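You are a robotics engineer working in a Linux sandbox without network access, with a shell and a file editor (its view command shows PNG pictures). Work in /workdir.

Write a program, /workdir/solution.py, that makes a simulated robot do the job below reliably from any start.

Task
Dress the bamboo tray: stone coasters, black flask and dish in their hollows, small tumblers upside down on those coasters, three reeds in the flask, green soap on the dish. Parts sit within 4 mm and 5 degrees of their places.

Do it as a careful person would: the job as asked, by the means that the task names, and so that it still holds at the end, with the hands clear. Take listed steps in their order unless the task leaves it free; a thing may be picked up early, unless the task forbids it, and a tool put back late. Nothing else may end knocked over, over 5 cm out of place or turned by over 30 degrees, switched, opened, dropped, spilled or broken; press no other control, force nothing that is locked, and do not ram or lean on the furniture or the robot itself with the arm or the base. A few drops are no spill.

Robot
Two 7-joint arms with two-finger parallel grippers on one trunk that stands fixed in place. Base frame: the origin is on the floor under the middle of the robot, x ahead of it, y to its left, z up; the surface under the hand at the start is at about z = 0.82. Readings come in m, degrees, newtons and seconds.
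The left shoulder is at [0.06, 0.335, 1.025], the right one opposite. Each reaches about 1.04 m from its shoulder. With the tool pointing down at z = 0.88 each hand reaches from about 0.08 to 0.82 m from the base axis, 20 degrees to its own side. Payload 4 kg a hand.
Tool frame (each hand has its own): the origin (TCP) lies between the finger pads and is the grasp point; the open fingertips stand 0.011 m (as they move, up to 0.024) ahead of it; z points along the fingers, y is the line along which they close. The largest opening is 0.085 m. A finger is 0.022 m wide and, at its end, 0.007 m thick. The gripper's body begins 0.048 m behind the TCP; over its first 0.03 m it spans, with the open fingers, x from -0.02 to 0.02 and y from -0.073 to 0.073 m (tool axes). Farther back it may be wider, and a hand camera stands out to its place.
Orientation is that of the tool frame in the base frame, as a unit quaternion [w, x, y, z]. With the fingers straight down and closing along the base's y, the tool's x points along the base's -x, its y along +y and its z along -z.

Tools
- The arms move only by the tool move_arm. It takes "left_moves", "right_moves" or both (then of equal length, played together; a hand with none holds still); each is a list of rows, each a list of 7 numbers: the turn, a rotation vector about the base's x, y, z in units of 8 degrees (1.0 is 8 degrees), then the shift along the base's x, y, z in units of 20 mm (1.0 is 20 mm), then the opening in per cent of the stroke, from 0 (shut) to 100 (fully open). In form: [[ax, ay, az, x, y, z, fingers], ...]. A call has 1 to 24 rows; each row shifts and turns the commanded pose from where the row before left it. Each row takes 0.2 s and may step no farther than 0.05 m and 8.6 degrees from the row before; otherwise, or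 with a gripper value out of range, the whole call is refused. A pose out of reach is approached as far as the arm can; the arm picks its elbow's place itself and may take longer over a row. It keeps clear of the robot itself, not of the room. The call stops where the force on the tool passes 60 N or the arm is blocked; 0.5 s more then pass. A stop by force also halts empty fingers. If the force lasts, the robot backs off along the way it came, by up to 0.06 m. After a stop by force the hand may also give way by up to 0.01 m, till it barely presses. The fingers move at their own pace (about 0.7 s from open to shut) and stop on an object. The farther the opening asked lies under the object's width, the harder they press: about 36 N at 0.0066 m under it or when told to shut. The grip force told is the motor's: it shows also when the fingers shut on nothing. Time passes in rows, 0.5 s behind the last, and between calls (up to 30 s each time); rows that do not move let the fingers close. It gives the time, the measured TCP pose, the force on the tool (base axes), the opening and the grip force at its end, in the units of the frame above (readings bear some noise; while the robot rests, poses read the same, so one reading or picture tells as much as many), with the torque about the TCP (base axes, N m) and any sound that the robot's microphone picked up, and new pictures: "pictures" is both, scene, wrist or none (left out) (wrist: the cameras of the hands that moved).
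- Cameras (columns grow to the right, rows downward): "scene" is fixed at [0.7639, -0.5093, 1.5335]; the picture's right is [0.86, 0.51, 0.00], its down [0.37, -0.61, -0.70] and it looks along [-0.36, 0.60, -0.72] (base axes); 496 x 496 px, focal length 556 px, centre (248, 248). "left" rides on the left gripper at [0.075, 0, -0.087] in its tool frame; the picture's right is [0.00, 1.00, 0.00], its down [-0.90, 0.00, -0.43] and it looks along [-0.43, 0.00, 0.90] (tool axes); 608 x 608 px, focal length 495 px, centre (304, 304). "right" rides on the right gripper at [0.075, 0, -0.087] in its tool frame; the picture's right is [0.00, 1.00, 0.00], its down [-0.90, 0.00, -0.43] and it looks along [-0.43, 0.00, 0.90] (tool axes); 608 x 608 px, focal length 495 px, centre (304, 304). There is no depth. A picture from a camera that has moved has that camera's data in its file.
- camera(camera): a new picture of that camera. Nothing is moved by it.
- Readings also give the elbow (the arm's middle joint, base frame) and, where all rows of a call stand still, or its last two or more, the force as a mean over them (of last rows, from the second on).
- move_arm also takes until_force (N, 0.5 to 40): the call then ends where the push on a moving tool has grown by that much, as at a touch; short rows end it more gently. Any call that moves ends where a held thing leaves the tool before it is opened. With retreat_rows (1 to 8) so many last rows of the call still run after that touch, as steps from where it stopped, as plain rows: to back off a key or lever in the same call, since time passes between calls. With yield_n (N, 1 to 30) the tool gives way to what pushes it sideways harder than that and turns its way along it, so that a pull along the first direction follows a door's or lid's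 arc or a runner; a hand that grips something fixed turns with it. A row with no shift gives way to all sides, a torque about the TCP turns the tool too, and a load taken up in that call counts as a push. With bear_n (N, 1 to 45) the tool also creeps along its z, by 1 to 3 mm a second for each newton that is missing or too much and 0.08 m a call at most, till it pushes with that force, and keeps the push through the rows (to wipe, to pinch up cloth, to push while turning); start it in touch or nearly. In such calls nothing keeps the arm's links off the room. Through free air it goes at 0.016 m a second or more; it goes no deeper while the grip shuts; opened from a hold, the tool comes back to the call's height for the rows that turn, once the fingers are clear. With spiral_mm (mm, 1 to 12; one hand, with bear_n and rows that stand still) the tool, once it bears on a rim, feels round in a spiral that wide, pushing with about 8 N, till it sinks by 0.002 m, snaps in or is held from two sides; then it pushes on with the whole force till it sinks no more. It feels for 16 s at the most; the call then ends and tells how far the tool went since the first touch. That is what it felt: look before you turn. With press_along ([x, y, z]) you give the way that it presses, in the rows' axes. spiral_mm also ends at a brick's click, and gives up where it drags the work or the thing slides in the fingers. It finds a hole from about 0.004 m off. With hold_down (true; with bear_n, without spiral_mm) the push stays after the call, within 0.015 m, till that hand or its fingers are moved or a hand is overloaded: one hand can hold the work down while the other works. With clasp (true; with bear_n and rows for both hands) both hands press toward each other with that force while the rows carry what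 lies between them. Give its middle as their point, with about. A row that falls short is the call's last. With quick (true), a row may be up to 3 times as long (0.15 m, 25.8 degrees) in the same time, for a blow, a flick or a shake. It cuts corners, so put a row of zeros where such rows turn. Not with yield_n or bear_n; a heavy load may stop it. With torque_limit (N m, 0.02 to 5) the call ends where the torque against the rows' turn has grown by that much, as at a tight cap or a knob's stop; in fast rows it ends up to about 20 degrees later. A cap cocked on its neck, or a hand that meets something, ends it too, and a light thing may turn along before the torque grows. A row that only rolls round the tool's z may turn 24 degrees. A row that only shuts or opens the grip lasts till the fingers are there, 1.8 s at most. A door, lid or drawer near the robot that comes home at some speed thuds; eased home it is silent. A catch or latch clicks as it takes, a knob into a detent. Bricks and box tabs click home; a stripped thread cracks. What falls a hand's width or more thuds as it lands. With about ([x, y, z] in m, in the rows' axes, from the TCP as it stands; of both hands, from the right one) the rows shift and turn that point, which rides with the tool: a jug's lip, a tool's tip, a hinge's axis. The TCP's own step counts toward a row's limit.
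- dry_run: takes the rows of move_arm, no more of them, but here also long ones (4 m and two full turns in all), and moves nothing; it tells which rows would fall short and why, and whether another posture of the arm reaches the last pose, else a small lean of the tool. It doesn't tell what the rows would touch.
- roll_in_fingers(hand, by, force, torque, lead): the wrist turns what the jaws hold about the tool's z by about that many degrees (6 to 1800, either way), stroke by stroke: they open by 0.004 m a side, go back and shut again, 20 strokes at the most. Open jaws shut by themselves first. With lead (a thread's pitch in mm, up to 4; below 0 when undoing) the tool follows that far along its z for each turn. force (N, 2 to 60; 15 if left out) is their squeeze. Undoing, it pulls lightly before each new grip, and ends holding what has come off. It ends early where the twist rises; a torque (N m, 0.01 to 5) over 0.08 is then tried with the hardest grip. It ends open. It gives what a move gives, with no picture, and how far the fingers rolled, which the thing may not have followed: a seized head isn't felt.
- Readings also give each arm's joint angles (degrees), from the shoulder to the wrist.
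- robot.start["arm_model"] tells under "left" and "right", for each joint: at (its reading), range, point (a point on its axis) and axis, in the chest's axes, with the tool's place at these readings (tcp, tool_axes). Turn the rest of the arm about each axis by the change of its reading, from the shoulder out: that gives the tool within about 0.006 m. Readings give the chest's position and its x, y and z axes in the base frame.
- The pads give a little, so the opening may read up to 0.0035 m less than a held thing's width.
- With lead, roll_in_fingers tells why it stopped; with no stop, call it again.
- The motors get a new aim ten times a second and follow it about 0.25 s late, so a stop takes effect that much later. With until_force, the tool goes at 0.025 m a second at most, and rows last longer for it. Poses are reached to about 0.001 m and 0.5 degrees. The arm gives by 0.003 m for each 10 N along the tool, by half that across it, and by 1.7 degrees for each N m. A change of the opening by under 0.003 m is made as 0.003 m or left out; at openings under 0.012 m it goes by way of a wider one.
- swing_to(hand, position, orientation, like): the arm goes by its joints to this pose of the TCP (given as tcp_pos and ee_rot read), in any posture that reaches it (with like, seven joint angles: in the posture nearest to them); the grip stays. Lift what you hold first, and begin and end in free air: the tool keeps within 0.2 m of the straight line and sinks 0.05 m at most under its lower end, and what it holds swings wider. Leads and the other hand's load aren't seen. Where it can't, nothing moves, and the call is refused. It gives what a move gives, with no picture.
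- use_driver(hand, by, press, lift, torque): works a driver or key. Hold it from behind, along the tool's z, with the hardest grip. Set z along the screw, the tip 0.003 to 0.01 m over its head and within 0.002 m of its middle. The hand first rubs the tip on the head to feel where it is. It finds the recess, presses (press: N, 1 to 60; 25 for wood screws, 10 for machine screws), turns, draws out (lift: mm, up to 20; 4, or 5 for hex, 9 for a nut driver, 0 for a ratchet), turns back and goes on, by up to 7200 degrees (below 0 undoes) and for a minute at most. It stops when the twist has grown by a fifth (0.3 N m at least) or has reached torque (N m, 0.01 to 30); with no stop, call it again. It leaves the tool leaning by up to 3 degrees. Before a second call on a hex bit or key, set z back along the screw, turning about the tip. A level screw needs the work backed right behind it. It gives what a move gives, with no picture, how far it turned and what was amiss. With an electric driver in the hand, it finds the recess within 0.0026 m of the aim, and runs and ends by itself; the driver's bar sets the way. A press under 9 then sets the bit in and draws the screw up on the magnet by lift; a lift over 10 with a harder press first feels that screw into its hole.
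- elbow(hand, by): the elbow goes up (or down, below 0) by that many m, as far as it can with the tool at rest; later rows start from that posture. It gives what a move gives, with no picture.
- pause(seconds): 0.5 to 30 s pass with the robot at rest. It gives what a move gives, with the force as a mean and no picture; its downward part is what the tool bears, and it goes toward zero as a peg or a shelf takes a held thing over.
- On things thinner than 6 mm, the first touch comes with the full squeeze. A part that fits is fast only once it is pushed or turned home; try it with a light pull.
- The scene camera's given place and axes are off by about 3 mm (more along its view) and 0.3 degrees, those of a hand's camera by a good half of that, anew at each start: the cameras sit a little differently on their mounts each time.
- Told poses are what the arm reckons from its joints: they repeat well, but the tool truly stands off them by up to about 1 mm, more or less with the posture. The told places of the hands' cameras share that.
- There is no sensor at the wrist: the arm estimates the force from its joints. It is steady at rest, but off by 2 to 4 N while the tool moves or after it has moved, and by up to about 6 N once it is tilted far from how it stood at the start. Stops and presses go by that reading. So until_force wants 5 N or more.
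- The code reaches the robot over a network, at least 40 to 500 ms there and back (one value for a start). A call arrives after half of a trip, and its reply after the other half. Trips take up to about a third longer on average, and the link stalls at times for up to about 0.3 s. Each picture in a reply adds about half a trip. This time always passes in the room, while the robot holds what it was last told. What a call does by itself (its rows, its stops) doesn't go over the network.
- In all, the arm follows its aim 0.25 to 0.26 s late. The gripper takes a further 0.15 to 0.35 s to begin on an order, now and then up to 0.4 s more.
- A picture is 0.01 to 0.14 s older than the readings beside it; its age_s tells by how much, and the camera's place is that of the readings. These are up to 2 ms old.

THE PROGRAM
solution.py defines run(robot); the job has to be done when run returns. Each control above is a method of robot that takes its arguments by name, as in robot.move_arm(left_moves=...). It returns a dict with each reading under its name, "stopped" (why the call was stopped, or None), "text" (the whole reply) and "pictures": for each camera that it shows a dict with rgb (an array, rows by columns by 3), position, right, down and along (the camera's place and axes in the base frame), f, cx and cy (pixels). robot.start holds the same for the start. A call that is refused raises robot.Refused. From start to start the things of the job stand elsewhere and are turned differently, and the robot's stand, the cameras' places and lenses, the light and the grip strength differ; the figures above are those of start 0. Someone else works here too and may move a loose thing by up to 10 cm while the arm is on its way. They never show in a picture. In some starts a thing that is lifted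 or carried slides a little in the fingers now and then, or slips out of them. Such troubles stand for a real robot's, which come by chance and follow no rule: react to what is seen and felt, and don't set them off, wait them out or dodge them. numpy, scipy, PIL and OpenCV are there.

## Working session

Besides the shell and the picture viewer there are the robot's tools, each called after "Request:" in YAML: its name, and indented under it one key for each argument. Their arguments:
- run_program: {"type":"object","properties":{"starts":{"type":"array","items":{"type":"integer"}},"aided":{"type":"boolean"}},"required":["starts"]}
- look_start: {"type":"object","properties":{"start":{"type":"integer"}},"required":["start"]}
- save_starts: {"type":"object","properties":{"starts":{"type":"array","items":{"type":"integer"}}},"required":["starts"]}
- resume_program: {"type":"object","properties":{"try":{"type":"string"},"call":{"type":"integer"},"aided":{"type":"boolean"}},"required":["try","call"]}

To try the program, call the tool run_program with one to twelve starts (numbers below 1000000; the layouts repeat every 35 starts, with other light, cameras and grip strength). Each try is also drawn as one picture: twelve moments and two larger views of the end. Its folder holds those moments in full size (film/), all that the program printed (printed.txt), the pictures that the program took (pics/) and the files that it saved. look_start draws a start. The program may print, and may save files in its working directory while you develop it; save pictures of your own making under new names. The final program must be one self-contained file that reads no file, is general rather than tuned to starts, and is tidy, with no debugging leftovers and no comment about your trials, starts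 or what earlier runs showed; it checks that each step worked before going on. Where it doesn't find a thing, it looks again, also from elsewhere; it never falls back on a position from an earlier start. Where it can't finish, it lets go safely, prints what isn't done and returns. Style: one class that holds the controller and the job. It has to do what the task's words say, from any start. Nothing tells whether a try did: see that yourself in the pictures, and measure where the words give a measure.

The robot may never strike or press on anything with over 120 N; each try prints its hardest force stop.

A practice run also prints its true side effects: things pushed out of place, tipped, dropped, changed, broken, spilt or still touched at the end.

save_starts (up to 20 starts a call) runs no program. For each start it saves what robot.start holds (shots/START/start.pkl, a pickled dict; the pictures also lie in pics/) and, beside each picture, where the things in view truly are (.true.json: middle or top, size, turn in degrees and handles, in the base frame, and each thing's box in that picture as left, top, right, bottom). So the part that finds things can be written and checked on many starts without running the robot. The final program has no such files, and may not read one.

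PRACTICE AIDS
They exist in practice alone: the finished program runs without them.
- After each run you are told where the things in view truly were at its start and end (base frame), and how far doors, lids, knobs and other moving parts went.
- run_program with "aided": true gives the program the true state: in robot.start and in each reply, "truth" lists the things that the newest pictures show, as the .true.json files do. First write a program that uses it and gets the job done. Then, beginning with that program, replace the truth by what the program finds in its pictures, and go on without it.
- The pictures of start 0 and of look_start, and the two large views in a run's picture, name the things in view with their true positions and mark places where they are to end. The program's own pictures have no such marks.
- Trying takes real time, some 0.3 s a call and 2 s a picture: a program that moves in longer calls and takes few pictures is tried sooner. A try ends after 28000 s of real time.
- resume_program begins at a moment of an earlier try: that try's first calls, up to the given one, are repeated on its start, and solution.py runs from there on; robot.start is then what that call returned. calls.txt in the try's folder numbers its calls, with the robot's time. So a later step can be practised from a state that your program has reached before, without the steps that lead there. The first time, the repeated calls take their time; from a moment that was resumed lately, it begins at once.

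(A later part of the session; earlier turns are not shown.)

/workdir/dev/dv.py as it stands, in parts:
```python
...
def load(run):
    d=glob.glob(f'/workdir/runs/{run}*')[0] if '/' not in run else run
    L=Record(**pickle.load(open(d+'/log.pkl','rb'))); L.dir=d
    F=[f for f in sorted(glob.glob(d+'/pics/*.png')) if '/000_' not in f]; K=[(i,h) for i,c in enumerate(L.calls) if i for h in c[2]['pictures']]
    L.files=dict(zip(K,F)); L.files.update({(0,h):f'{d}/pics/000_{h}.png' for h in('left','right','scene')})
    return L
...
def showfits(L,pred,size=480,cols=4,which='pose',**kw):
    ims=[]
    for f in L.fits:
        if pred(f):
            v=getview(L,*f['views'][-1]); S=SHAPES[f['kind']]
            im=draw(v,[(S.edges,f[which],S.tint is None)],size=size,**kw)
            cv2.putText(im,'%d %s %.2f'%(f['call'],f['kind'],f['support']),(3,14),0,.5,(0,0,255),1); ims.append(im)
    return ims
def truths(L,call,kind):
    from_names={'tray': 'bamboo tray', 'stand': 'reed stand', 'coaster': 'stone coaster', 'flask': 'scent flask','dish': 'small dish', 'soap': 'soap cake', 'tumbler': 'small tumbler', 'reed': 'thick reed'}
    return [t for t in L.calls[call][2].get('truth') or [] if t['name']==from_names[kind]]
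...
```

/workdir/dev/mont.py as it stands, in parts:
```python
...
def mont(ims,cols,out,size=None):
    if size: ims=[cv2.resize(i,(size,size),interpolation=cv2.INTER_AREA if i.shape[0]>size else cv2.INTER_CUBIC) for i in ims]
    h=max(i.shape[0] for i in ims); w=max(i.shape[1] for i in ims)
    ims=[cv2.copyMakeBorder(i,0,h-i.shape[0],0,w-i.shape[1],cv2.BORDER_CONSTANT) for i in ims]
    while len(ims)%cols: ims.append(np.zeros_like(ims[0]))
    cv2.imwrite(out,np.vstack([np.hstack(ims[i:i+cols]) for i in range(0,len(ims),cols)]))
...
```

```bash
cd /workdir; cat dev/dv.py dev/replay.py dev/pf.py; ls runs/010_start0 runs/010_start0/pics | head -30
```

```text
import sys,time,pickle,json,glob
import numpy as np
from mont import mont
from fit0 import truth_of,tpose
exec(''.join(open('/workdir/dev/'+f).read() for f in('p1_head.py','p2_vision.py','p3_motion.py','p4_job.py')))
np.set_printoptions(precision=2,suppress=True,linewidth=200)
class Thing(Record):
    __eq__=object.__eq__; __hash__=object.__hash__
def draw(v,items,zoom=3,pad=20,gain=1.0,size=None,gamma=.7):
    D=TrayDresser; S=[]
    for e,p,cl in items:
        a,b=D.outline(e,p,v.pose[:3,3],cl); a,b=D.project(v,a)[0],D.project(v,b)[0]
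        S+=[np.linspace(x,y,max(1,int(length(x-y)/4)),endpoint=False) for x,y in zip(a,b)]
    UV=np.vstack(S); lo=np.clip(UV.min(0)-pad,0,560).astype(int); hi=np.clip(UV.max(0)+pad,40,607).astype(int)
    im=v.image[lo[1]:hi[1],lo[0]:hi[0]]
    if size: zoom=size/max(im.shape[:2])
    im=255*(np.clip(im*gain,0,255)/255)**gamma
    im=cv2.resize(im.astype(np.uint8),None,fx=zoom,fy=zoom,interpolation=cv2.INTER_CUBIC)
    for u in UV:
        q=((u-lo+.5)*zoom).astype(int); cv2.circle(im,(int(q[0]),int(q[1])),1 if zoom>3 else 0,(0,255,255),-1)
    return np.ascontiguousarray(im[...,::-1])

def load(run):
    d=glob.glob(f'/workdir/runs/{run}*')[0] if '/' not in run else run
    L=Record(**pickle.load(open(d+'/log.pkl','rb'))); L.dir=d
    F=[f for f in sorted(glob.glob(d+'/pics/*.png')) if '/000_' not in f]; K=[(i,h) for i,c in enumerate(L.calls) if i for h in c[2]['pictures']]
    L.files=dict(zip(K,F)); L.files.update({(0,h):f'{d}/pics/000_{h}.png' for h in('left','right','scene')})
    return L
def getview(L,call,hand,pose=None,blockers=None):
    r=dict(L.calls[call][2]); r['pictures']={hand:dict(r['pictures'][hand],rgb=cv2.imread(L.files[call,hand])[...,::-1].copy())}
    D=TrayDresser(Record(start=r)); D.mounts=L.mounts; v=D.view(hand); v.call=call
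    if blockers is not None: v.blockers=[Record(**b) for b in blockers]
    return v
def fitviews(L,f): return [getview(L,*a) for a in f['views']]
def showfits(L,pred,size=480,cols=4,which='pose',**kw):
    ims=[]
    for f in L.fits:
        if pred(f):
            v=getview(L,*f['views'][-1]); S=SHAPES[f['kind']]
            im=draw(v,[(S.edges,f[which],S.tint is None)],size=size,**kw)
            cv2.putText(im,'%d %s %.2f'%(f['call'],f['kind'],f['support']),(3,14),0,.5,(0,0,255),1); ims.append(im)
    return ims
def truths(L,call,kind):
    from_names={'tray': 'bamboo tray', 'stand': 'reed stand', 'coaster': 'stone coaster', 'flask': 'scent flask','dish': 'small dish', 'soap': 'soap cake', 'tumbler': 'small tumbler', 'reed': 'thick reed'}
    return [t for t in L.calls[call][2].get('truth') or [] if t['name']==from_names[kind]]
def plane(v,pose,z,w,h,res,gain=1.,gamma=.6,grid=True,ax=(0,1)):
    a=(np.arange(int(w/res))+.5)*res-w/2; b=(np.arange(int(h/res))+.5)*res-h/2
    X=np.zeros((len(b),len(a),3))+z; X[...,ax[0]]+=a[None]; X[...,ax[1]]-=b[:,None]
    uv=TrayDresser.project(v,X@pose[:3,:3].T+pose[:3,3])[0].astype(np.float32); im=cv2.remap(v.image,uv,None,cv2.INTER_CUBIC)
    im=np.ascontiguousarray((255*(np.clip(im*gain,0,255)/255)**gamma).astype(np.uint8)[...,::-1])
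    if grid:
        for x in np.arange(-200,200,1):
            for y in np.arange(-200,200,1):
                if abs(x)<w*500 and abs(y)<h*500 and (x%5==0 or y%5==0):
                    cv2.circle(im,(int((x/1000+w/2)/res),int((y/1000+h/2)/res)),1 if x%5==0 and y%5==0 else 0,(0,0,255) if x==0 or y==0 else (0,255,0),-1)
    return im
import sys,pickle,glob,cv2,numpy as np
from types import SimpleNamespace
class Stop(BaseException): pass
class Fake:
    Refused=type('Refused',(Exception,),{})
    def __init__(s,run,until=10**9):
        import dv
        s.L=dv.load(run); s.i=0; s.until=until; s.start=s.reply(0)
    def reply(s,i):
        r=dict(s.L.calls[i][2]); r['pictures']={h:dict(p,rgb=cv2.imread(s.L.files[i,h])[...,::-1].copy()) for h,p in r['pictures'].items()}; return r
    def __getattr__(s,name):
        def call(**a):
            s.i+=1
            if s.i>=min(len(s.L.calls),s.until+1): raise Stop()
            assert s.L.calls[s.i][0]==name,(s.i,name)
            return s.reply(s.i)
        return call
def replay(run,until=10**9,src=None,quiet=True):
    F=Fake(run,until); G={'__name__':'sol'}
    import os
    exec(open(src or (F.L.dir+'/solution.py' if os.path.exists(F.L.dir+'/solution.py') else '/workdir/solution.py')).read(),G)
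    d=G['Logged'](G['Spy'](F,lambda *a:d.say(*a))); d.out=open('/dev/null','w') if quiet else sys.stdout; d.fits=[]
    try: d.dress()
    except Stop: pass
    except Exception as e: print('raised',repr(e))
    return d,SimpleNamespace(**G)
from dv import *
def conv(v):
    img=v.img; slope=ndimage.gaussian_filter(img,(1,1,0),order=(0,1,0))
    return Record(hand=v.hand,image=img,grain=np.median(length(slope))+.05,tool=v.tool,opening=v.width,pose=v.pose,focal=v.f,centre=v.c,blockers=finger_solids(v.tool,v.width),tag=v.tag)
D=TrayDresser(Record(start=pickle.load(open('/workdir/shots/0/start.pkl','rb'))))
def oldviews(name,height,near=True):
    out=[]
    for s,V in pickle.load(open('/tmp/all.pkl','rb')).items():
        for t in truth_of(s).get(name,[]):
            for v in V:
                T=tpose(t); uv,z=D.project(conv(v) if 0 else Record(pose=v.pose,centre=v.c,focal=v.f),T[:3,3]+[0,0,height])
                if 80<uv[0]<528 and 60<uv[1]<370 and (z<.27 or not near): out.append((s,conv(v),T))
    return out
def optimise(kind,build,p,W,steps=(.4,.2,.1),frozen=()):
    """W: list of [view,pose,spread]"""
    base=SHAPES[kind]
    def ev(p,keep=False):
        S=Record(**dict(vars(base),edges=np.vstack(build(**{k:v/1000 for k,v in p.items()})))); r=[]
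        for w in W:
            P,s=D.fit(Record(kind=kind,shape=S,pose=w[1],base=None),[w[0]],w[2]); r.append(s)
            if keep: w[1]=frame(np.r_[P[:2,3],w[1][2,3] if w[2][2]<1.5 else P[2,3]],P[:3,:3])
        if keep: print(np.array(r),'%.3f'%np.mean(r),{k:round(v,2) for k,v in p.items()},flush=True)
        return np.mean(r),S
    ev(p,True); best=ev(p)[0]; D.scatter=D.scatter[:12]
    for st in steps:
        for k in p:
            if k in frozen: continue
            for sg in(1,-1):
                moved=False
                while True:
                    q=dict(p); q[k]+=sg*st; e=ev(q)[0]
                    if e<=best+1e-4: break
                    p,best,moved=q,e,True
                if moved: break
        S=ev(p,True)[1]; best=ev(p)[0]
    return p,S
runs/010_start0:
calls.txt
dev.log
film
film.png
log.pkl
pics
printed.txt
solution.py

runs/010_start0/pics:
000_left.json
000_left.png
000_right.json
000_right.png
000_scene.json
000_scene.png
006_left.json
006_left.png
009_left.json
009_left.png
011_left.json
011_left.png
014_left.json
014_left.png
018_right.json
018_right.png
020_right.json
020_right.png
023_right.json
```

```bash
cd /workdir; cat runs/010_start1/dev.log | cut -c1-130 | grep -v "fingers\|settle" | awk 'NR<=62'; echo ...; grep -n "SLIP\|STOP\|TEXT\|-> None\|-> False\|plan \|tray" runs/010_start1/dev.log | cut -c1-130 | tail -n +18
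```

```text
 20  49.2 search tray True [774. -41. 820.] tilt 0 E[-0. -0. -0.] T0
 20  49.2 search stand True [ 671.1 -194.   820. ] tilt 0 
 20  49.2 search coaster True [673.4 105.  820. ] tilt 0 E[ 0.4 -0.   0.5] T0
 20  49.2 search coaster True [636.3  11.  820. ] tilt 0 E[0.3 0.  0.5] T0
 20  49.2 search flask True [660.1 -90.6 820. ] tilt 0 E[0.1 0.4 0. ] T0
 20  49.2 search dish True [ 584.6 -171.2  820. ] tilt 0 E[ 0.6 -0.2  0.5] T0
 20  49.2 search soap True [ 574.1 -274.   820. ] tilt 0 E[ 0.1 -0.   0.5] T0
 20  49.2 search tumbler True [611.  188.7 820. ] tilt 0 E[ 1.  -0.3 -0. ] T0
 20  49.2 search tumbler True [595. 100. 820.] tilt 0 E[0. 0. 0.] T0
 20  49.2 plan coaster left cost 4.0 w 64 at [673.4 105.  820. ] az 0 lean 18 
 20  49.2 pick left coaster
 22  82.2    fit coaster 0.93 [-0.1 -0.6 -1.1] [ 0.  0. -0.] tilt 0.0 E[ 0.3 -0.6 -0.6] T0
 24  85.1    fit coaster 0.73 [-0.1 -0.   0. ] [ 0.  -0.  -0.1] tilt 0.0 E[ 0.2 -0.6 -0.6] T0
 26  88.1    feel True [ 0.3 -0.2 -0.1] F [-0.5, -1.4, -1.1]
 28  92.7 put left 
 30  95.8    fit coaster* 0.72 [-1.6  0.4  0. ] [0.6 2.2 0.2] tilt 2.4 E[-0.7 -0.2 -2.4] T0
 32  98.5    fit coaster* 0.68 [ 1.  -0.2  0.7] [-0.5 -3.8 -0.1] tilt 3.8 E[-0.  -0.2 -1.4] T2
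 34 102.7    feel True [ 0.  -0.4  2.6] F [2.2, -2.6, 2.9]
 37 107.9    fit coaster 0.94 [ 2.2 -0.6  6. ] [0.5 1.5 0. ] tilt 1.6 E[ 2.5 -1.4  5.5] T0
 37 107.9 plan coaster left cost 0.0 w 64 at [779.4  83.7 836. ] az -17 lean 23 
 37 107.9 pick left coaster
 39 110.5    fit coaster 0.95 [-0.1  0.   0.8] [-0.1  0.   0.1] tilt 1.6 E[ 2.7 -1.2  6.3] T0
 41 113.1    fit coaster 0.85 [-0.1 -0.  -3.5] [ 2.3  1.1 -0.3] tilt 3.7 E[ 2.4 -1.2  2.6] T0
 43 116.2    feel True [ 0.5  0.6 -1.3] F [0.9, -0.3, -0.1]
 46 123.4    move left False miss [ 0.1  2.1 -4.7] [ 0.5  0.3 -0.1] q [ 10.2  56.3 -31.7  44.2  34.4  64.3 -17.1] model [-20.8  53
 46 123.4 pick -> False
 46 123.4 plan coaster left cost 0.1 w 64 at [779.2  84.  833.1] az -17 lean 22 
 46 123.4 pick left coaster
 48 125.7    fit coaster 0.87 [ 0.  -0.3  3. ] [-0.1 -0.6 -0. ] tilt 3.2 E[ 1.9 -2.9  5.7] T0
 50 128.5    fit coaster 0.83 [ 0.2  0.1 -2. ] [ 1.3 -3.3 -0.5] tilt 4.0 E[ 2.1 -2.7  3.7] T0
 52 131.6    feel True [-0.8 -0.3 -0.4] F [0.5, -1.7, -0.5]
 55 138.4 pick -> False
 55 138.4 plan coaster left cost 0.0 w 64 at [781.2  85.7 834.2] az -34 lean 24 
 55 138.4 pick left coaster
 57 141.1    fit coaster 0.89 [-0.9 -0.9  2.3] [-0.6  1.3 -0. ] tilt 3.2 E[ 1.  -3.5  6. ] T0
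 59 143.8    fit coaster 0.87 [ 0.3  0.3 -1.8] [ 1.4 -4.3 -0.3] tilt 6.3 E[ 1.2 -3.5  4.2] T0
 61 146.9    feel True [ 0.8 -0.2 -0.3] F [0.4, -1.0, -0.6]
 64 153.6 pick -> False
 64 153.6 plan coaster left cost 0.1 w 64 at [782.7  86.9 834.8] az -36 lean 26 
 64 153.6 pick left coaster
 66 156.0    fit coaster 0.91 [-0.7 -0.2  2.3] [-0.2  2.   0.2] tilt 5.0 E[ 0.4 -3.6  6.7] T0
 68 158.6    fit coaster 0.81 [ 0.4  0.  -2.2] [ 1.7 -1.5 -0.1] tilt 7.2 E[ 0.5 -3.3  4.3] T0
 70 161.7    feel True [ 0.5 -0.1 -0.2] F [1.1, -1.7, -0.4]
 73 168.3 pick -> False
 73 168.3 plan coaster left cost 0.1 w 64 at [784.8  89.3 834.9] az -37 lean 25 
 73 168.3 pick left coaster
 75 170.7    fit coaster 0.90 [-0.3 -0.2  2.1] [-0.8  1.6  0.1] tilt 5.8 E[ 0.7 -4.2  6.7] T0
 77 173.3    fit coaster 0.82 [ 0.3  0.1 -1.9] [ 0.7 -2.6 -0.4] tilt 7.8 E[ 1.1 -4.1  4.6] T0
 79 176.4    feel True [ 0.  -0.6 -0.6] F [1.4, -1.0, -0.1]
 82 183.2 pick -> False
 82 183.2 plan coaster right cost 1.6 w 64 at [636.3  11.  820. ] az 60 lean 25 
 82 183.2 pick right coaster
 86 196.6    move right True miss [ 1.1 -0.5 -1.7] [-0.1  0.1  0. ] q [  7.4  43.9 -32.3  71.7  11.8  47.9  26.2] model [ 24.4  39
 87 197.5    fit coaster 0.99 [0.  0.2 0.2] [-0.  -0.  -0.1] tilt 0.0 E[0.3 0.2 0.7] T0
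 89 200.1    fit coaster 0.99 [ 0.1 -0.2 -0.3] [ 0.  -0.  -0.1] tilt 0.0 E[0.4 0.  0.5] T0
 91 203.2    feel True [ 0.5 -0.2  0.9] F [-0.3, 1.0, 0.6]
 93 207.9 put right 
 95 210.9    fit coaster* 0.89 [-0.7 -0.2  1. ] [ 0.1 -0.4  0. ] tilt 0.6 E[ 0.6 -0.3 -0.7] T0
 95 210.9    fit tray 0.83 [1.5 2.9 0.6] [ 0.  -0.  -0.4] tilt 0.0 E[ 0.7 -0.2 -0.5] T0
 97 213.7    fit coaster* 0.77 [-0.1  0.1  0.3] [-0.2 -1.6 -0.1] tilt 1.7 E[ 0.2 -0.  -0.2] T2
 99 217.9    feel True [ 0.4 -0.   3.4] F [-2.3, 0.5, 2.5]
101 222.6    move right True miss [-0.3  0.5 -3.3] [0.1 0.1 0. ] q [ 15.1  58.6 -23.   39.3  12.9  58.1  14.1] model [ 22.2  57.1 
...
107:136 278.8 plan coaster right cost 0.4 w 64 at [783.6  12.2 837.9] az 42 lean 32 
114:145 293.7 pick -> False
115:145 293.7 plan coaster right cost 0.5 w 64 at [783.9  12.  834.6] az 42 lean 32 
122:154 308.7 pick -> False
123:154 308.7 plan coaster right cost 0.7 w 64 at [787.1  11.  835.8] az 44 lean 35 
130:163 324.1 pick -> False
131:163 324.1 settle -> False
133:163 324.1 plan flask left cost 2.7 w 54 at [660.1 -90.6 820. ] az 16 lean 40 
141:176 355.3    fit tray 0.86 [ 3.9 -3.3 -0.7] [-0.   0.  -1.1] tilt 0.0 E[ 0.3 -0.9 -1.1] T0
147:183 367.5 plan dish right cost 5.8 w 76 at [ 584.6 -171.2  820. ] az 80 lean 32 
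161:203 412.6 plan reed right cost 1.0 w 6 at [ 668.3 -162.2  826. ] az 80 lean 32 
165:206 419.8 pick -> False
169:212 430.4 plan reed right cost 2.3 w 6 at [ 667.6 -191.6  820. ] az -45 lean 32 
193:241 490.7 route -> None
194:241 490.7 route -> None
195:250 510.6 route -> None
196:250 510.6 route -> None
197:250 510.6 route -> None
198:250 510.6 route -> None
199:250 510.6 route -> None
201:250 510.6 route -> None
202:250 510.6 find_again -> False
203:250 510.6 settle -> False
205:250 510.6 plan reed right cost 1.0 w 6 at [ 671.  -194.   825.6] az 80 lean 32 
207:250 510.6 route -> None
208:250 510.6 pick -> False
209:250 510.6 plan reed right cost 1.0 w 6 at [ 671.  -194.   825.6] az 80 lean 32 
211:250 510.6 route -> None
212:250 510.6 pick -> False
213:250 510.6 plan reed right cost 1.0 w 6 at [ 671.  -194.   825.6] az 80 lean 32 
215:250 510.6 route -> None
216:250 510.6 pick -> False
217:250 510.6 plan reed right cost 1.0 w 6 at [ 671.  -194.   825.6] az 80 lean 32 
219:250 510.6 route -> None
220:250 510.6 pick -> False
221:250 510.6 plan reed right cost 1.0 w 6 at [ 671.  -194.   825.6] az 80 lean 32 
223:250 510.6 route -> None
224:250 510.6 pick -> False
225:250 510.6 plan reed right cost 1.0 w 6 at [ 671.  -194.   825.6] az 80 lean 32 
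227:250 510.6 route -> None
228:250 510.6 pick -> False
229:250 510.6 settle -> False
231:250 510.6 plan reed right cost 1.2 w 6 at [ 673.6 -225.9  825.6] az 80 lean 40 
233:250 510.6 route -> None
234:250 510.6 pick -> False
235:250 510.6 plan reed right cost 1.2 w 6 at [ 673.6 -225.9  825.6] az 80 lean 40 
237:250 510.6 route -> None
238:250 510.6 pick -> False
239:250 510.6 plan reed right cost 1.2 w 6 at [ 673.6 -225.9  825.6] az 80 lean 40 
241:250 510.6 route -> None
242:250 510.6 pick -> False
243:250 510.6 plan reed right cost 1.2 w 6 at [ 673.6 -225.9  825.6] az 80 lean 40 
245:250 510.6 route -> None
246:250 510.6 pick -> False
247:250 510.6 plan reed right cost 1.2 w 6 at [ 673.6 -225.9  825.6] az 80 lean 40 
249:250 510.6 route -> None
250:250 510.6 pick -> False
251:250 510.6 plan reed right cost 1.2 w 6 at [ 673.6 -225.9  825.6] az 80 lean 40 
253:250 510.6 route -> None
254:250 510.6 pick -> False
255:250 510.6 settle -> False
257:250 510.6 plan soap right cost 0.3 w 42 at [ 574.1 -274.   820. ] az 45 lean 18 
259:250 510.6 route -> None
260:250 510.6 pick -> False
261:250 510.6 plan soap right cost 0.3 w 42 at [ 574.1 -274.   820. ] az 45 lean 18 
263:250 510.6 route -> None
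264:250 510.6 pick -> False
265:250 510.6 plan soap right cost 0.3 w 42 at [ 574.1 -274.   820. ] az 45 lean 18 
267:250 510.6 route -> None
268:250 510.6 pick -> False
269:250 510.6 plan soap right cost 0.3 w 42 at [ 574.1 -274.   820. ] az 45 lean 18 
271:250 510.6 route -> None
272:250 510.6 pick -> False
273:250 510.6 plan soap right cost 0.3 w 42 at [ 574.1 -274.   820. ] az 45 lean 18 
275:250 510.6 route -> None
276:250 510.6 pick -> False
277:250 510.6 plan soap right cost 0.3 w 42 at [ 574.1 -274.   820. ] az 45 lean 18 
279:250 510.6 route -> None
280:250 510.6 pick -> False
281:250 510.6 settle -> False
282:250 510.6 route -> None
```

```bash
cd /workdir/dev; cat > /tmp/x.py <<'E'
from dv import *
L=load('010_start0')
ims=showfits(L,lambda f:f['call'] in(37,41,54,73,143,160,249,336) and f['kind'] in('coaster','flask','dish') and not f['held'],size=400,pad=25)
mont(ims,4)
E
python /tmp/x.py; cat mont.py
```

```text
import sys,cv2,numpy as np
def mont(ims,cols,out,size=None):
    if size: ims=[cv2.resize(i,(size,size),interpolation=cv2.INTER_AREA if i.shape[0]>size else cv2.INTER_CUBIC) for i in ims]
    h=max(i.shape[0] for i in ims); w=max(i.shape[1] for i in ims)
    ims=[cv2.copyMakeBorder(i,0,h-i.shape[0],0,w-i.shape[1],cv2.BORDER_CONSTANT) for i in ims]
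    while len(ims)%cols: ims.append(np.zeros_like(ims[0]))
    cv2.imwrite(out,np.vstack([np.hstack(ims[i:i+cols]) for i in range(0,len(ims),cols)]))
if __name__=='__main__':
    mont([cv2.imread(f) for f in sys.argv[4:]],int(sys.argv[2]),sys.argv[1],int(sys.argv[3]) or None)Traceback (most recent call last):
  File "/tmp/x.py", line 1, in <module>
    from dv import *
ModuleNotFoundError: No module named 'dv'
```

```bash
cd /workdir/dev; sed -i 's/^def mont(ims,cols,out,size=None)/def mont(ims,cols,out="\/tmp\/a.png",size=None)/' mont.py; export PYTHONPATH=/workdir/dev; python /tmp/x.py
```

```text
Traceback (most recent call last):
  File "/tmp/x.py", line 1, in <module>
    from dv import *
  File "/workdir/dev/dv.py", line 3, in <module>
    from mont import mont
  File "/workdir/dev/mont.py", line 1, in <module>
    import sys,cv2,numpy as np
ModuleNotFoundError: No module named 'cv2'
```

View /tmp/a.png

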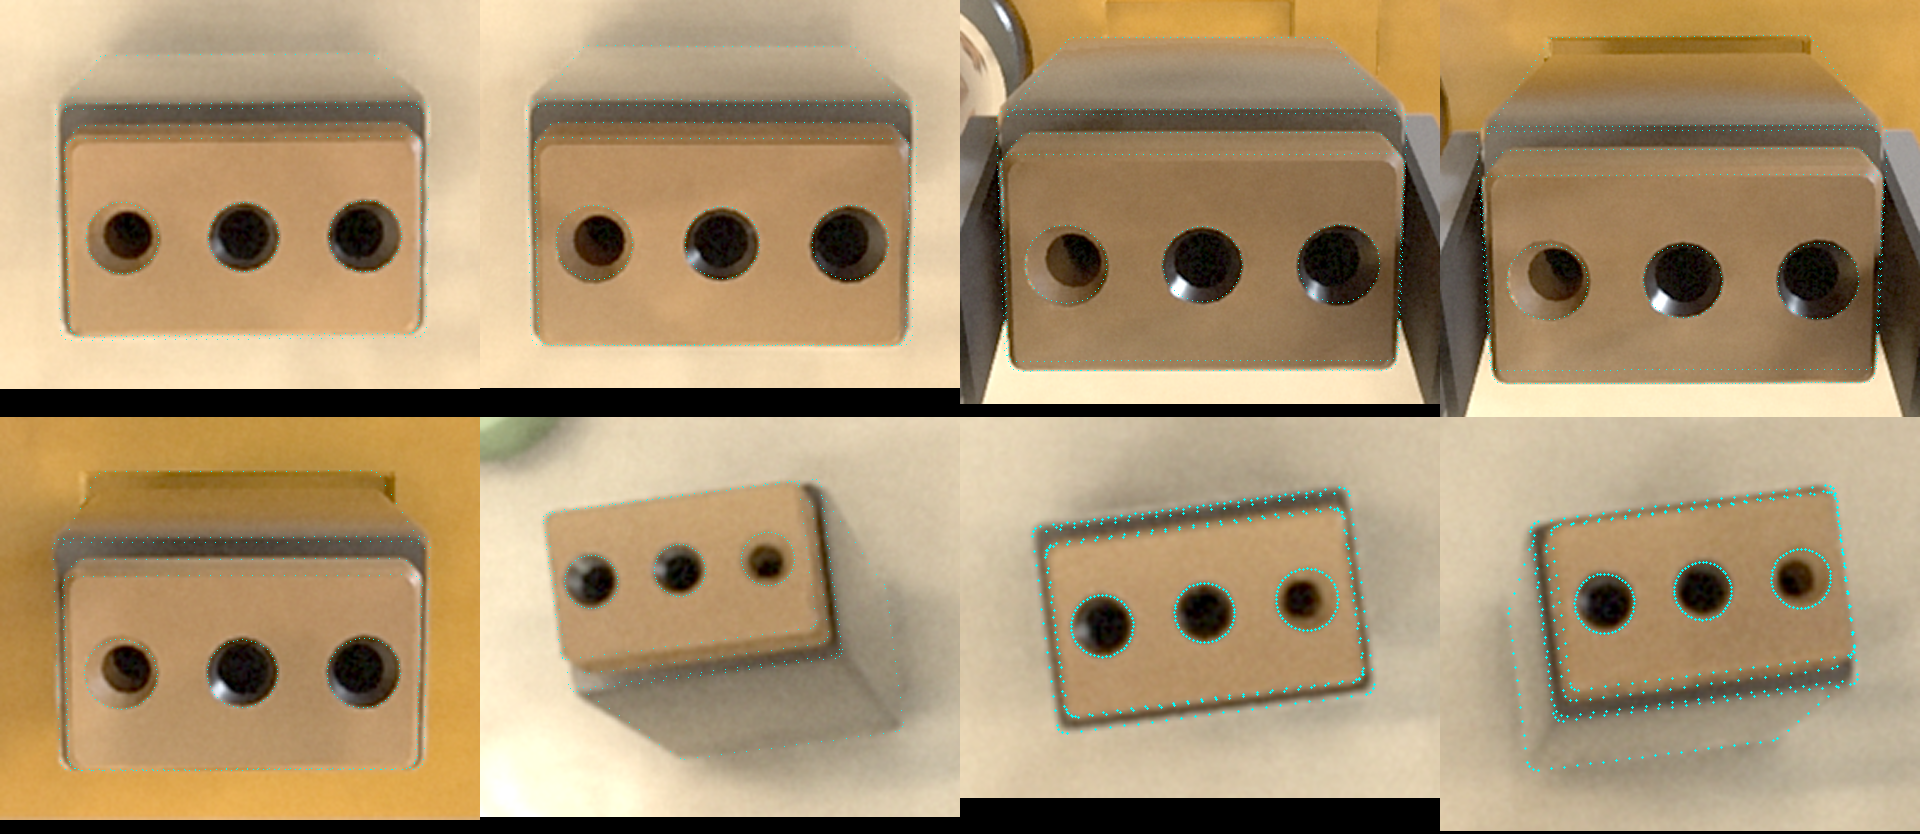

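```bash
cd /workdir/dev; echo $PYTHONPATH; cp /tmp/x.py x.py; python x.py
```

```text
(no output)
```

View /tmp/a.png

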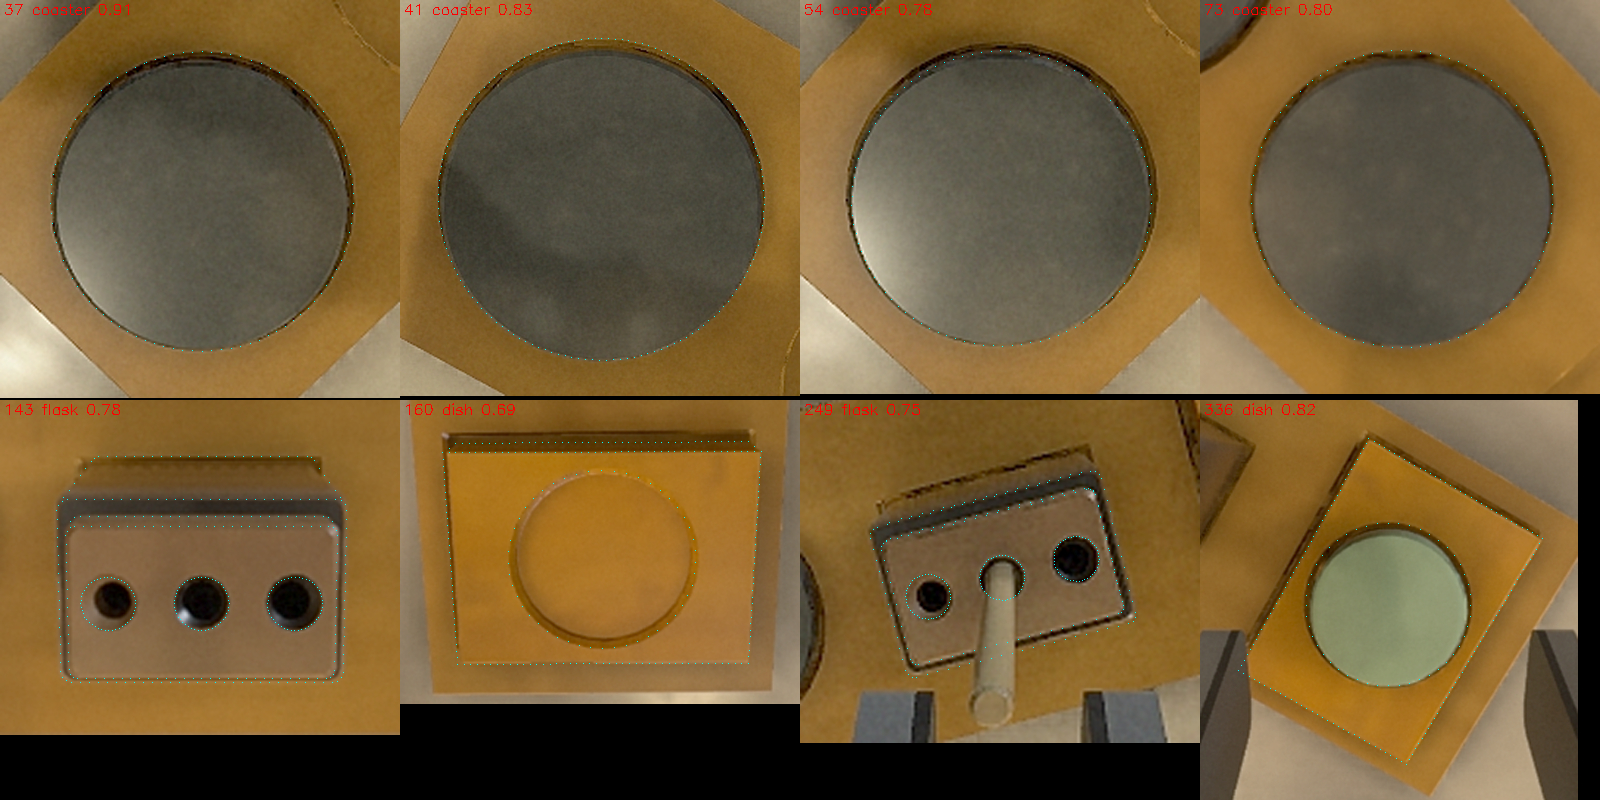

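```bash
cd /workdir; sed -n 133,194p runs/010_start1/dev.log | cut -c1-150 | grep -v settle; cd dev; cat > x.py <<'E'
from dv import *
L=load('010_start0')
for i in (297,318,336):
    for t in truths(L,i,'reed')+truths(L,i,'flask'): print(i,t)
E
python x.py | cut -c1-250
```

```text
163 324.1 plan flask left cost 2.7 w 54 at [660.1 -90.6 820. ] az 16 lean 40 
163 324.1 pick left flask
168 340.5    fit flask 0.82 [-0.3 -0.9  0.8] [-0.  -0.  -0.2] tilt 0.0 E[-0.2 -0.5  0.8] T0
170 342.8    fit flask 0.79 [-0.2  0.4  0.8] [ 0.  -0.  -0.1] tilt 0.0 E[-0.4 -0.1  1.6] T0
172 347.1    feel True [ 0.8 -0.  -0.9] F [0.2, -2.1, -1.6]
173 349.3    fingers left 42.0 -> 0.0541 30.8 [0.5, -2.1, -1.7]
174 351.6 put left 
176 355.3    fit flask* 0.72 [-0.2  0.1 -0.1] [-0.   0.9 -0.1] tilt 0.7 E[ 0.8 -0.5  0.5] T0
176 355.3    fit tray 0.86 [ 3.9 -3.3 -0.7] [-0.   0.  -1.1] tilt 0.0 E[ 0.3 -0.9 -1.1] T0
178 358.0    fit flask* 0.74 [0.  0.  0.1] [-0.   0.3 -0.1] tilt 0.1 E[ 0.3 -1.   0.8] T1
180 362.4    feel False [0.3 0.5 5.2] F [0.9, -1.5, -0.8]
181 364.5    fingers left 62.0 -> 0.0615 0.1 [0.9, -1.5, -0.5]
183 367.5    fit flask 0.80 [-0.7 -0.   2.3] [-0.3 -0.2 -0.2] tilt 0.4 E[ 0.3 -0.7  0.8] T0
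183 367.5 plan dish right cost 5.8 w 76 at [ 584.6 -171.2  820. ] az 80 lean 32 
183 367.5 pick right dish
187 381.7    fit dish 0.72 [-0.1 -0.3  0.2] [ 0.  -0.   0.1] tilt 0.0 E[ 0.5 -0.4  0.7] T0
189 384.4    fit dish 0.61 [-0.1  0.3 -0.3] [-0. -0.  0.] tilt 0.0 E[ 0.4 -0.1  0.4] T0
191 387.6    feel True [ 0.2 -0.4  0.2] F [-1.3, 0.3, -2.6]
192 389.7    fingers right 64.0 -> 0.0762 30.7 [-1.3, 0.2, -2.5]
193 392.0 put right 
196 400.4    fit dish* 0.55 [-0.2 -0.   0.9] [-0.  0.  0.] tilt 0.2 E[ 0.2 -0.2 -1.1] T0
198 403.1    fit dish* 0.48 [ 0.1 -0.1 -0.1] [-0.2  0.4 -0. ] tilt 0.5 E[ 0.3 -0.2 -0.3] T0
200 407.2    feel True [-0.3  0.3  3.4] F [-1.9, -0.5, 2.2]
201 409.6    fingers right 84.0 -> 0.084 0.0 [-1.3, -0.3, -1.6]
202 411.6    move right True miss [-0.3  0.2 -2.7] [0. 0. 0.] q [ -3.5  68.3 -22.2  19.8 -10.8  88.2  80.4] model [  0.3  67.3   0.   19.5  31.7  90.1
203 412.6    fit dish 0.67 [-0.4 -0.1  1.6] [0.  1.1 0.4] tilt 1.1 E[ 0.5 -0.   1.3] T0
203 412.6 plan reed right cost 1.0 w 6 at [ 668.3 -162.2  826. ] az 80 lean 32 
203 412.6 pick right reed
205 418.6    fit stand 0.81 [-0.2  0.  -0.4] [ 0.  -0.  -0.2] tilt 0.0 E[-0.  -0.  -0.4] T0
205 418.6    fit reed 0.31 [-0. -0.  0.] [0.4 0.1 0. ] tilt 0.4 E[ 2.4 -1.5 -0.3] T2
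206 419.8 pick -> False
206 419.8 find_again reed
210 426.9 search reed True [ 668.1 -191.5  820. ] tilt 0 E[-0.9  0.5 -6. ] T2
212 430.4    fit reed 0.49 [-0.5 -0.1 -0. ] [-0. -0. -0.] tilt 0.0 E[-1.4  0.4 -6. ] T2
212 430.4 plan reed right cost 2.3 w 6 at [ 667.6 -191.6  820. ] az -45 lean 32 
212 430.4 pick right reed
214 434.0    fit reed 0.80 [-0.6  0.6 -0. ] [ 0. -0.  0.] tilt 0.0 E[-2.1  0.9 -6. ] T2
216 436.2    fit reed 0.65 [-0.  -0.1 -0. ] [ 0. -0.  0.] tilt 0.0 E[-2.1  0.8 -6. ] T2
218 439.9    feel True [ 0.7  0.4 -0. ] F [-2.1, 0.5, -2.3]
219 442.1    fingers right -6.0 -> 0.0061 29.0 [-1.7, 1.5, -3.0]
220 444.5 put right 
222 449.9    fit reed* 0.71 [-0.6  0.   0. ] [0.  2.1 0. ] tilt 2.1 E[ 0.5 -0.7 -5.6] T2
222 449.9    fit flask 0.81 [-0.2 -0.2  0.4] [ 0.5 -0.   0.3] tilt 0.3 E[0.3 0.4 2.4] T0
224 453.2    fit reed* 0.70 [ 0.1 -0.   0.1] [0.1 0.9 0.1] tilt 1.2 E[ 0.9  0.4 -6.2] T0
224 453.2    fit flask 0.76 [-0.2 -0.  -0.5] [-0.1  0.6 -0.3] tilt 0.3 E[0.1 0.3 1.9] T0
226 455.5    fit reed* 0.75 [-0.1 -0.   0.2] [-0.1  0.6 -0.1] tilt 0.4 E[ 1.6  0.5 -6. ] T1
226 455.5    fit flask 0.77 [ 0.3 -0.1 -0.5] [-0.  -0.3 -0.2] tilt 0.1 E[0.4 0.3 1.4] T0
228 461.1    feel False [ 0.7 -0.6 59.2] F [-1.8, 1.9, -1.5]
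230 463.1    fit reed* 0.70 [0.1 0.1 0.3] [-0.   0.8 -0. ] tilt 0.5 E[ 3.8  0.6 -6.3] T2
230 463.1    fit flask 0.83 [-0.3  0.1  0.4] [ 0.2  0.7 -0.4] tilt 0.8 E[0.1 0.4 1.8] T0
232 469.0    feel False [ 0.4 -0.3 58.2] F [-0.9, 0.9, -3.3]
234 471.0    fit reed* 0.51 [0.8 0.  0.1] [0.2 4.9 0.1] tilt 4.0 E[11.3  5.2 -6.2] T5
234 471.0    fit flask 0.82 [-0.1  0.   0.1] [0.1 0.5 0.5] tilt 1.3 E[0.1 0.5 1.8] T0
238 485.1    feel True [ 0.6 -0.5 -0.5] F [-2.1, 1.8, -1.9]
239 487.2    fingers right 14.0 -> 0.0139 0.0 [-1.2, 2.0, -2.7]
241 490.7    fit flask 0.82 [-0.4  0.2  1. ] [0.1 1.1 0.1] tilt 2.4 E[-0.4  1.   2.7] T0
241 490.7    fit reed 0.22 [-0.  0. -0.] [-0.9  0.   0. ] tilt 2.5 E[ 48.9 -35.   87.7] T80
241 490.7 find_again reed
241 490.7 route -> None
241 490.7 route -> None
297 {'name': 'thick reed', 'centre': [0.637, 0.021, 0.931], 'size': [0.006, 0.006, 0.17], 'yaw': -16.0, 'tilt': 0, 'foot_top_z': [0.846, 1.016]}
297 {'name': 'thick reed', 'centre': [0.637, 0.001, 0.931], 'size': [0.006, 0.006, 0.17], 'yaw': -20.0, 'tilt': 7, 'foot_top_z': [0.846, 1.016]}
297 {'name': 'thick reed', 'centre': [0.513, -0.146, 0.911], 'size': [0.006, 0.006, 0.17], 'yaw': -96.0, 'tilt': 2, 'foot_top_z': [0.826, 0.996]}
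297 {'name': 'scent flask', 'centre': [0.637, 0.021, 0.866], 'size': [0.054, 0.036, 0.07], 'yaw': -91.0, 'tilt': 0, 'foot_top_z': [0.831, 0.901]}
318 {'name': 'thick reed', 'centre': [0.637, 0.021, 0.931], 'size': [0.006, 0.006, 0.17], 'yaw': -16.0, 'tilt': 0, 'foot_top_z': [0.846, 1.016]}
318 {'name': 'thick reed', 'centre': [0.636, 0.001, 0.931], 'size': [0.006, 0.006, 0.17], 'yaw': -20.0, 'tilt': 7, 'foot_top_z': [0.846, 1.015]}
318 {'name': 'thick reed', 'centre': [0.638, 0.041, 0.931], 'size': [0.006, 0.006, 0.17], 'yaw': -61.0, 'tilt': 6, 'foot_top_z': [0.846, 1.016]}
318 {'name': 'scent flask', 'centre': [0.637, 0.021, 0.866], 'size': [0.054, 0.036, 0.07], 'yaw': -91.0, 'tilt': 0, 'foot_top_z': [0.831, 0.901]}
336 {'name': 'thick reed', 'centre': [0.637, 0.021, 0.931], 'size': [0.006, 0.006, 0.17], 'yaw': -16.0, 'tilt': 0, 'foot_top_z': [0.846, 1.016]}
336 {'name': 'thick reed', 'centre': [0.636, 0.001, 0.931], 'size': [0.006, 0.006, 0.17], 'yaw': -20.0, 'tilt': 7, 'foot_top_z': [0.846, 1.015]}
336 {'name': 'thick reed', 'centre': [0.638, 0.041, 0.931], 'size': [0.006, 0.006, 0.17], 'yaw': -61.0, 'tilt': 6, 'foot_top_z': [0.846, 1.016]}
336 {'name': 'scent flask', 'centre': [0.637, 0.021, 0.866], 'size': [0.054, 0.036, 0.07], 'yaw': -91.0, 'tilt': 0, 'foot_top_z': [0.831, 0.901]}
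```

```bash
cd /workdir/dev; cat > x.py <<'E'
from dv import *
L=load('010_start1')
ims=showfits(L,lambda f:f['call'] in(205,216,222,226) and f['kind']=='reed' and not f['guess'],size=440,pad=45)
L=load('010_start0')
ims+=showfits(L,lambda f:f['call'] in(232,238,242,291) and f['kind']=='reed',size=440,pad=45)
mont(ims,4)
E
python x.py
```

```text
(no output)
```

View /tmp/a.png

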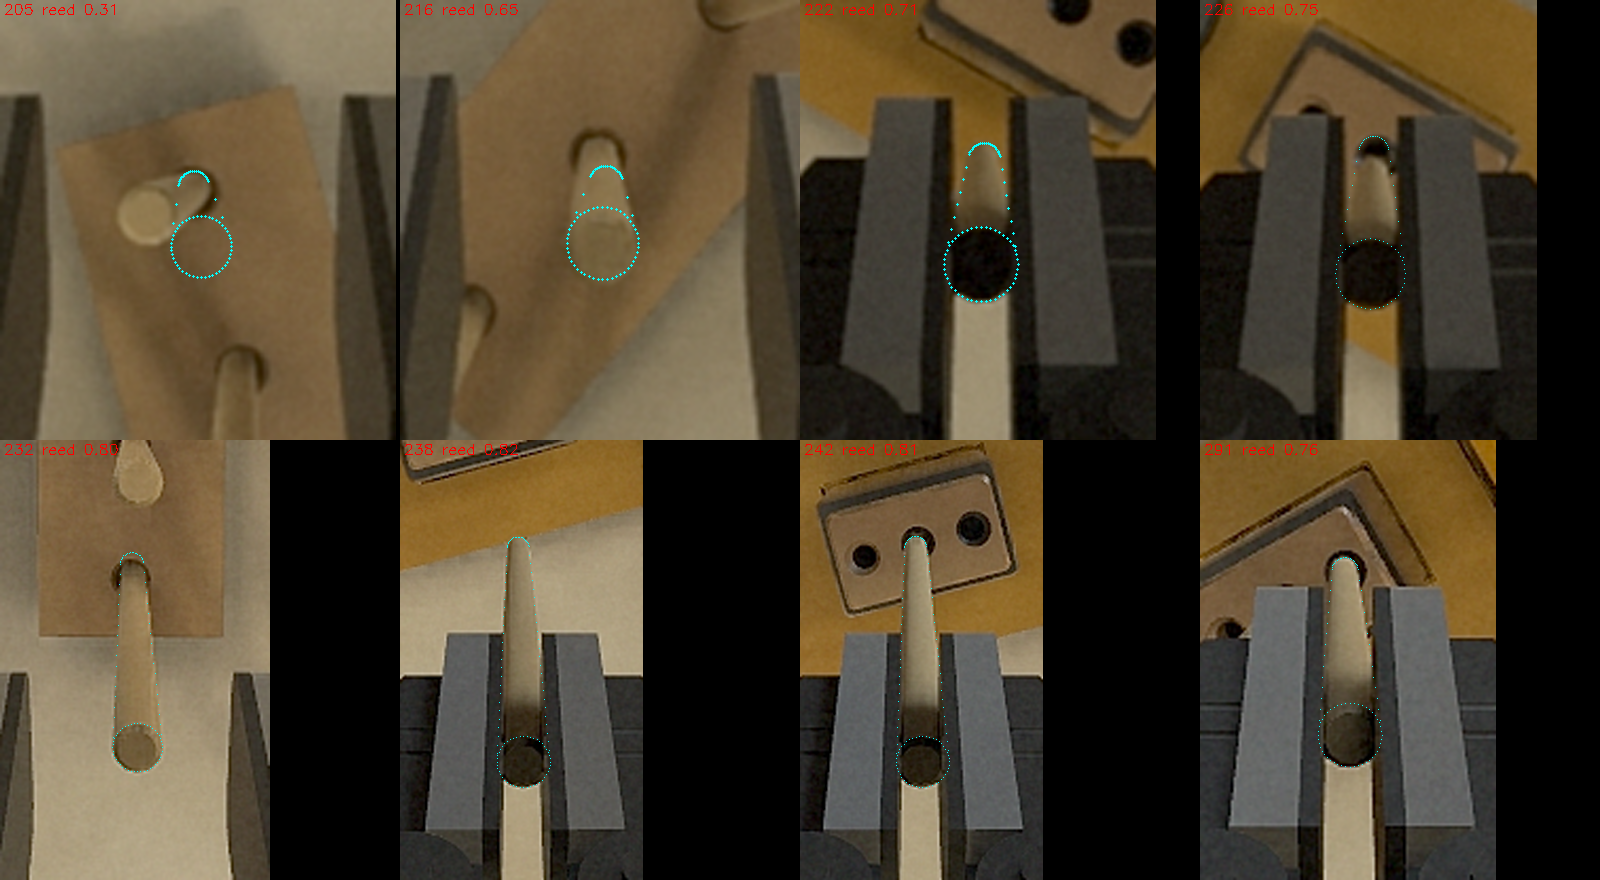

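```bash
cd /workdir/dev; cat > x.py <<'E'
from dv import *
L=load('010_start0')
def show(a,b):
  for i in range(a,b):
    n,args,r=L.calls[i]; h='left' if 'left_moves' in args else 'right'; M=np.array(args[h+'_moves'])
    print(i,'%.1f'%r['time'],len(M),'sum',M[:,3:6].sum(0)*20,'tcp',np.array(r[h+'_tcp_pos'])*1000,'F',r[h+'_force'],r[h+'_gripper_width'],(r['stopped'] or '')[:150])
show(242,250);print();show(49,55);print();show(68,74);print();show(291,298)
print(L.calls[246][2]['text'][:1500])
E
python x.py | cut -c1-400
```

```text
242 475.5 1 sum [0. 0. 0.] tcp [ 630.9   22.2 1090.7] F [0.1, 0.4, 1.1] 0.006 
243 476.9 2 sum [ 0.83 -1.79  0.72] tcp [ 631.9   20.4 1091.9] F [-0.6, 0.9, 1.0] 0.006 
244 482.4 24 sum [  0.24   0.34 -35.52] tcp [ 632.1   19.8 1055.7] F [-0.6, 0.1, 0.2] 0.006 
245 487.8 24 sum [  0.24   0.34 -35.52] tcp [ 632.5   20.  1023.6] F [-1.9, -0.7, 5.8] 0.006 
246 489.2 4 sum [ 0.03  0.04 -4.44] tcp [ 632.8   20.  1023.6] F [-1.3, -0.5, 9.2] 0.006 
247 491.7 5 sum [0. 0. 0.] tcp [ 632.7   20.1 1023.6] F [-0.8, -0.3, -0.2] 0.014 
248 493.6 6 sum [ 0.  0. 70.] tcp [ 632.    19.9 1085.5] F [-0.2, 0.7, -0.9] 0.014 
249 494.4 1 sum [0. 0. 0.] tcp [ 632.1   20.2 1085.3] F [-0.5, 0.8, -0.9] 0.014 

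49 124.4 1 sum [0. 0. 0.] tcp [635.8 189.8 870.1] F [0.5, -1.0, -2.5] 0.0629 
50 125.7 2 sum [-0.36  0.41  0.14] tcp [635.4 190.5 870.7] F [-0.5, -0.1, -1.3] 0.0629 
51 128.6 11 sum [  0.04  -0.29 -14.46] tcp [636.2 190.2 859.2] F [0.3, -0.3, 1.9] 0.0629 
52 131.1 5 sum [0. 0. 0.] tcp [636.2 190.2 859.3] F [0.0, -0.7, -1.5] 0.072 
53 133.1 7 sum [ 0.    0.   86.25] tcp [636.2 190.2 943. ] F [-0.1, 1.0, 0.5] 0.072 
54 133.9 1 sum [0. 0. 0.] tcp [636.1 190.2 942.5] F [-0.2, 1.1, 0.1] 0.072 

68 165.0 1 sum [0. 0. 0.] tcp [633.2 106.9 868.9] F [-0.8, -0.8, -1.0] 0.0636 
69 166.3 2 sum [ 0.45  0.68 -1.05] tcp [633.3 107.8 867.6] F [-1.7, 1.0, -0.1] 0.0636 
70 169.2 11 sum [  0.35  -0.22 -13.75] tcp [633.1 107.7 857.7] F [-2.9, -1.2, 4.4] 0.0636 
71 171.7 5 sum [0. 0. 0.] tcp [633.  107.7 857.6] F [-0.8, 0.3, 0.1] 0.0724 
72 173.7 7 sum [ 0.    0.   85.93] tcp [633.9 107.6 939.4] F [-0.6, 0.1, -1.0] 0.0724 
73 174.6 1 sum [0. 0. 0.] tcp [633.9 107.7 939.4] F [-0.7, 0.1, -1.0] 0.0724 

291 582.1 1 sum [0. 0. 0.] tcp [ 630.5  -12.2 1090.4] F [0.8, -0.5, 0.1] 0.006 
292 583.5 2 sum [ 0.    0.41 -0.72] tcp [ 630.5  -11.9 1089.4] F [1.2, -0.3, -0.2] 0.006 
293 589.0 24 sum [  0.32   3.65 -35.68] tcp [ 630.3   -7.7 1054.5] F [-0.1, -1.3, 0.3] 0.006 
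294 594.6 24 sum [  0.32   3.65 -35.68] tcp [ 630.7   -3.5 1022.2] F [-0.3, -1.3, 1.1] 0.006 stopped in row 24 (left hand): the force on the tool changed by as much as was asked; the commanded pose now lies on the row's line, as far along as t
295 596.9 5 sum [0. 0. 0.] tcp [ 630.8   -3.3 1022.2] F [-0.3, -0.6, 0.7] 0.014 
296 598.7 6 sum [ 0.  0. 70.] tcp [ 630.8   -2.7 1092.6] F [-0.5, -0.2, -1.4] 0.014 
297 599.6 1 sum [0. 0. 0.] tcp [ 630.7   -2.8 1092.3] F [-0.2, -0.3, -1.6] 0.014 
time: 489.2
left_tcp_pos: [0.6328, 0.02, 1.0236]
left_ee_rot: [0.019, 0.977, -0.14, 0.162]
left_force: [-1.3, -0.5, 9.2]
left_moment: [0.11, 0.01, 0.09]
left_gripper_width: 0.006
left_finger_force: 34.2
left_joint angles: [12.5, 40.9, -39.3, 62.6, 35.1, 68.5, -33.0]
left_elbow: [0.327, 0.278, 1.346]
right_tcp_pos: [0.4217, -0.6391, 1.1815]
right_ee_rot: [0.029, 0.969, -0.172, 0.173]
right_force: [0.0, 1.4, 0.7]
right_moment: [-0.01, -0.01, -0.08]
right_gripper_width: 0.0636
right_finger_force: 0.1
right_joint angles: [-19.1, 9.3, 34.3, 76.3, -16.3, 79.1, 32.8]
right_elbow: [0.1259, -0.3601, 1.4389]
left joints allow a turn about the tool's z of: [220.0, -180.0]
chest position: [-0.0001, 0.0001, 1.0248]
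chest axes: [[1.0, 0.0, 0.0002], [0.0, 1.0, 0.0], [-0.0002, 0.0, 1.0]]
```

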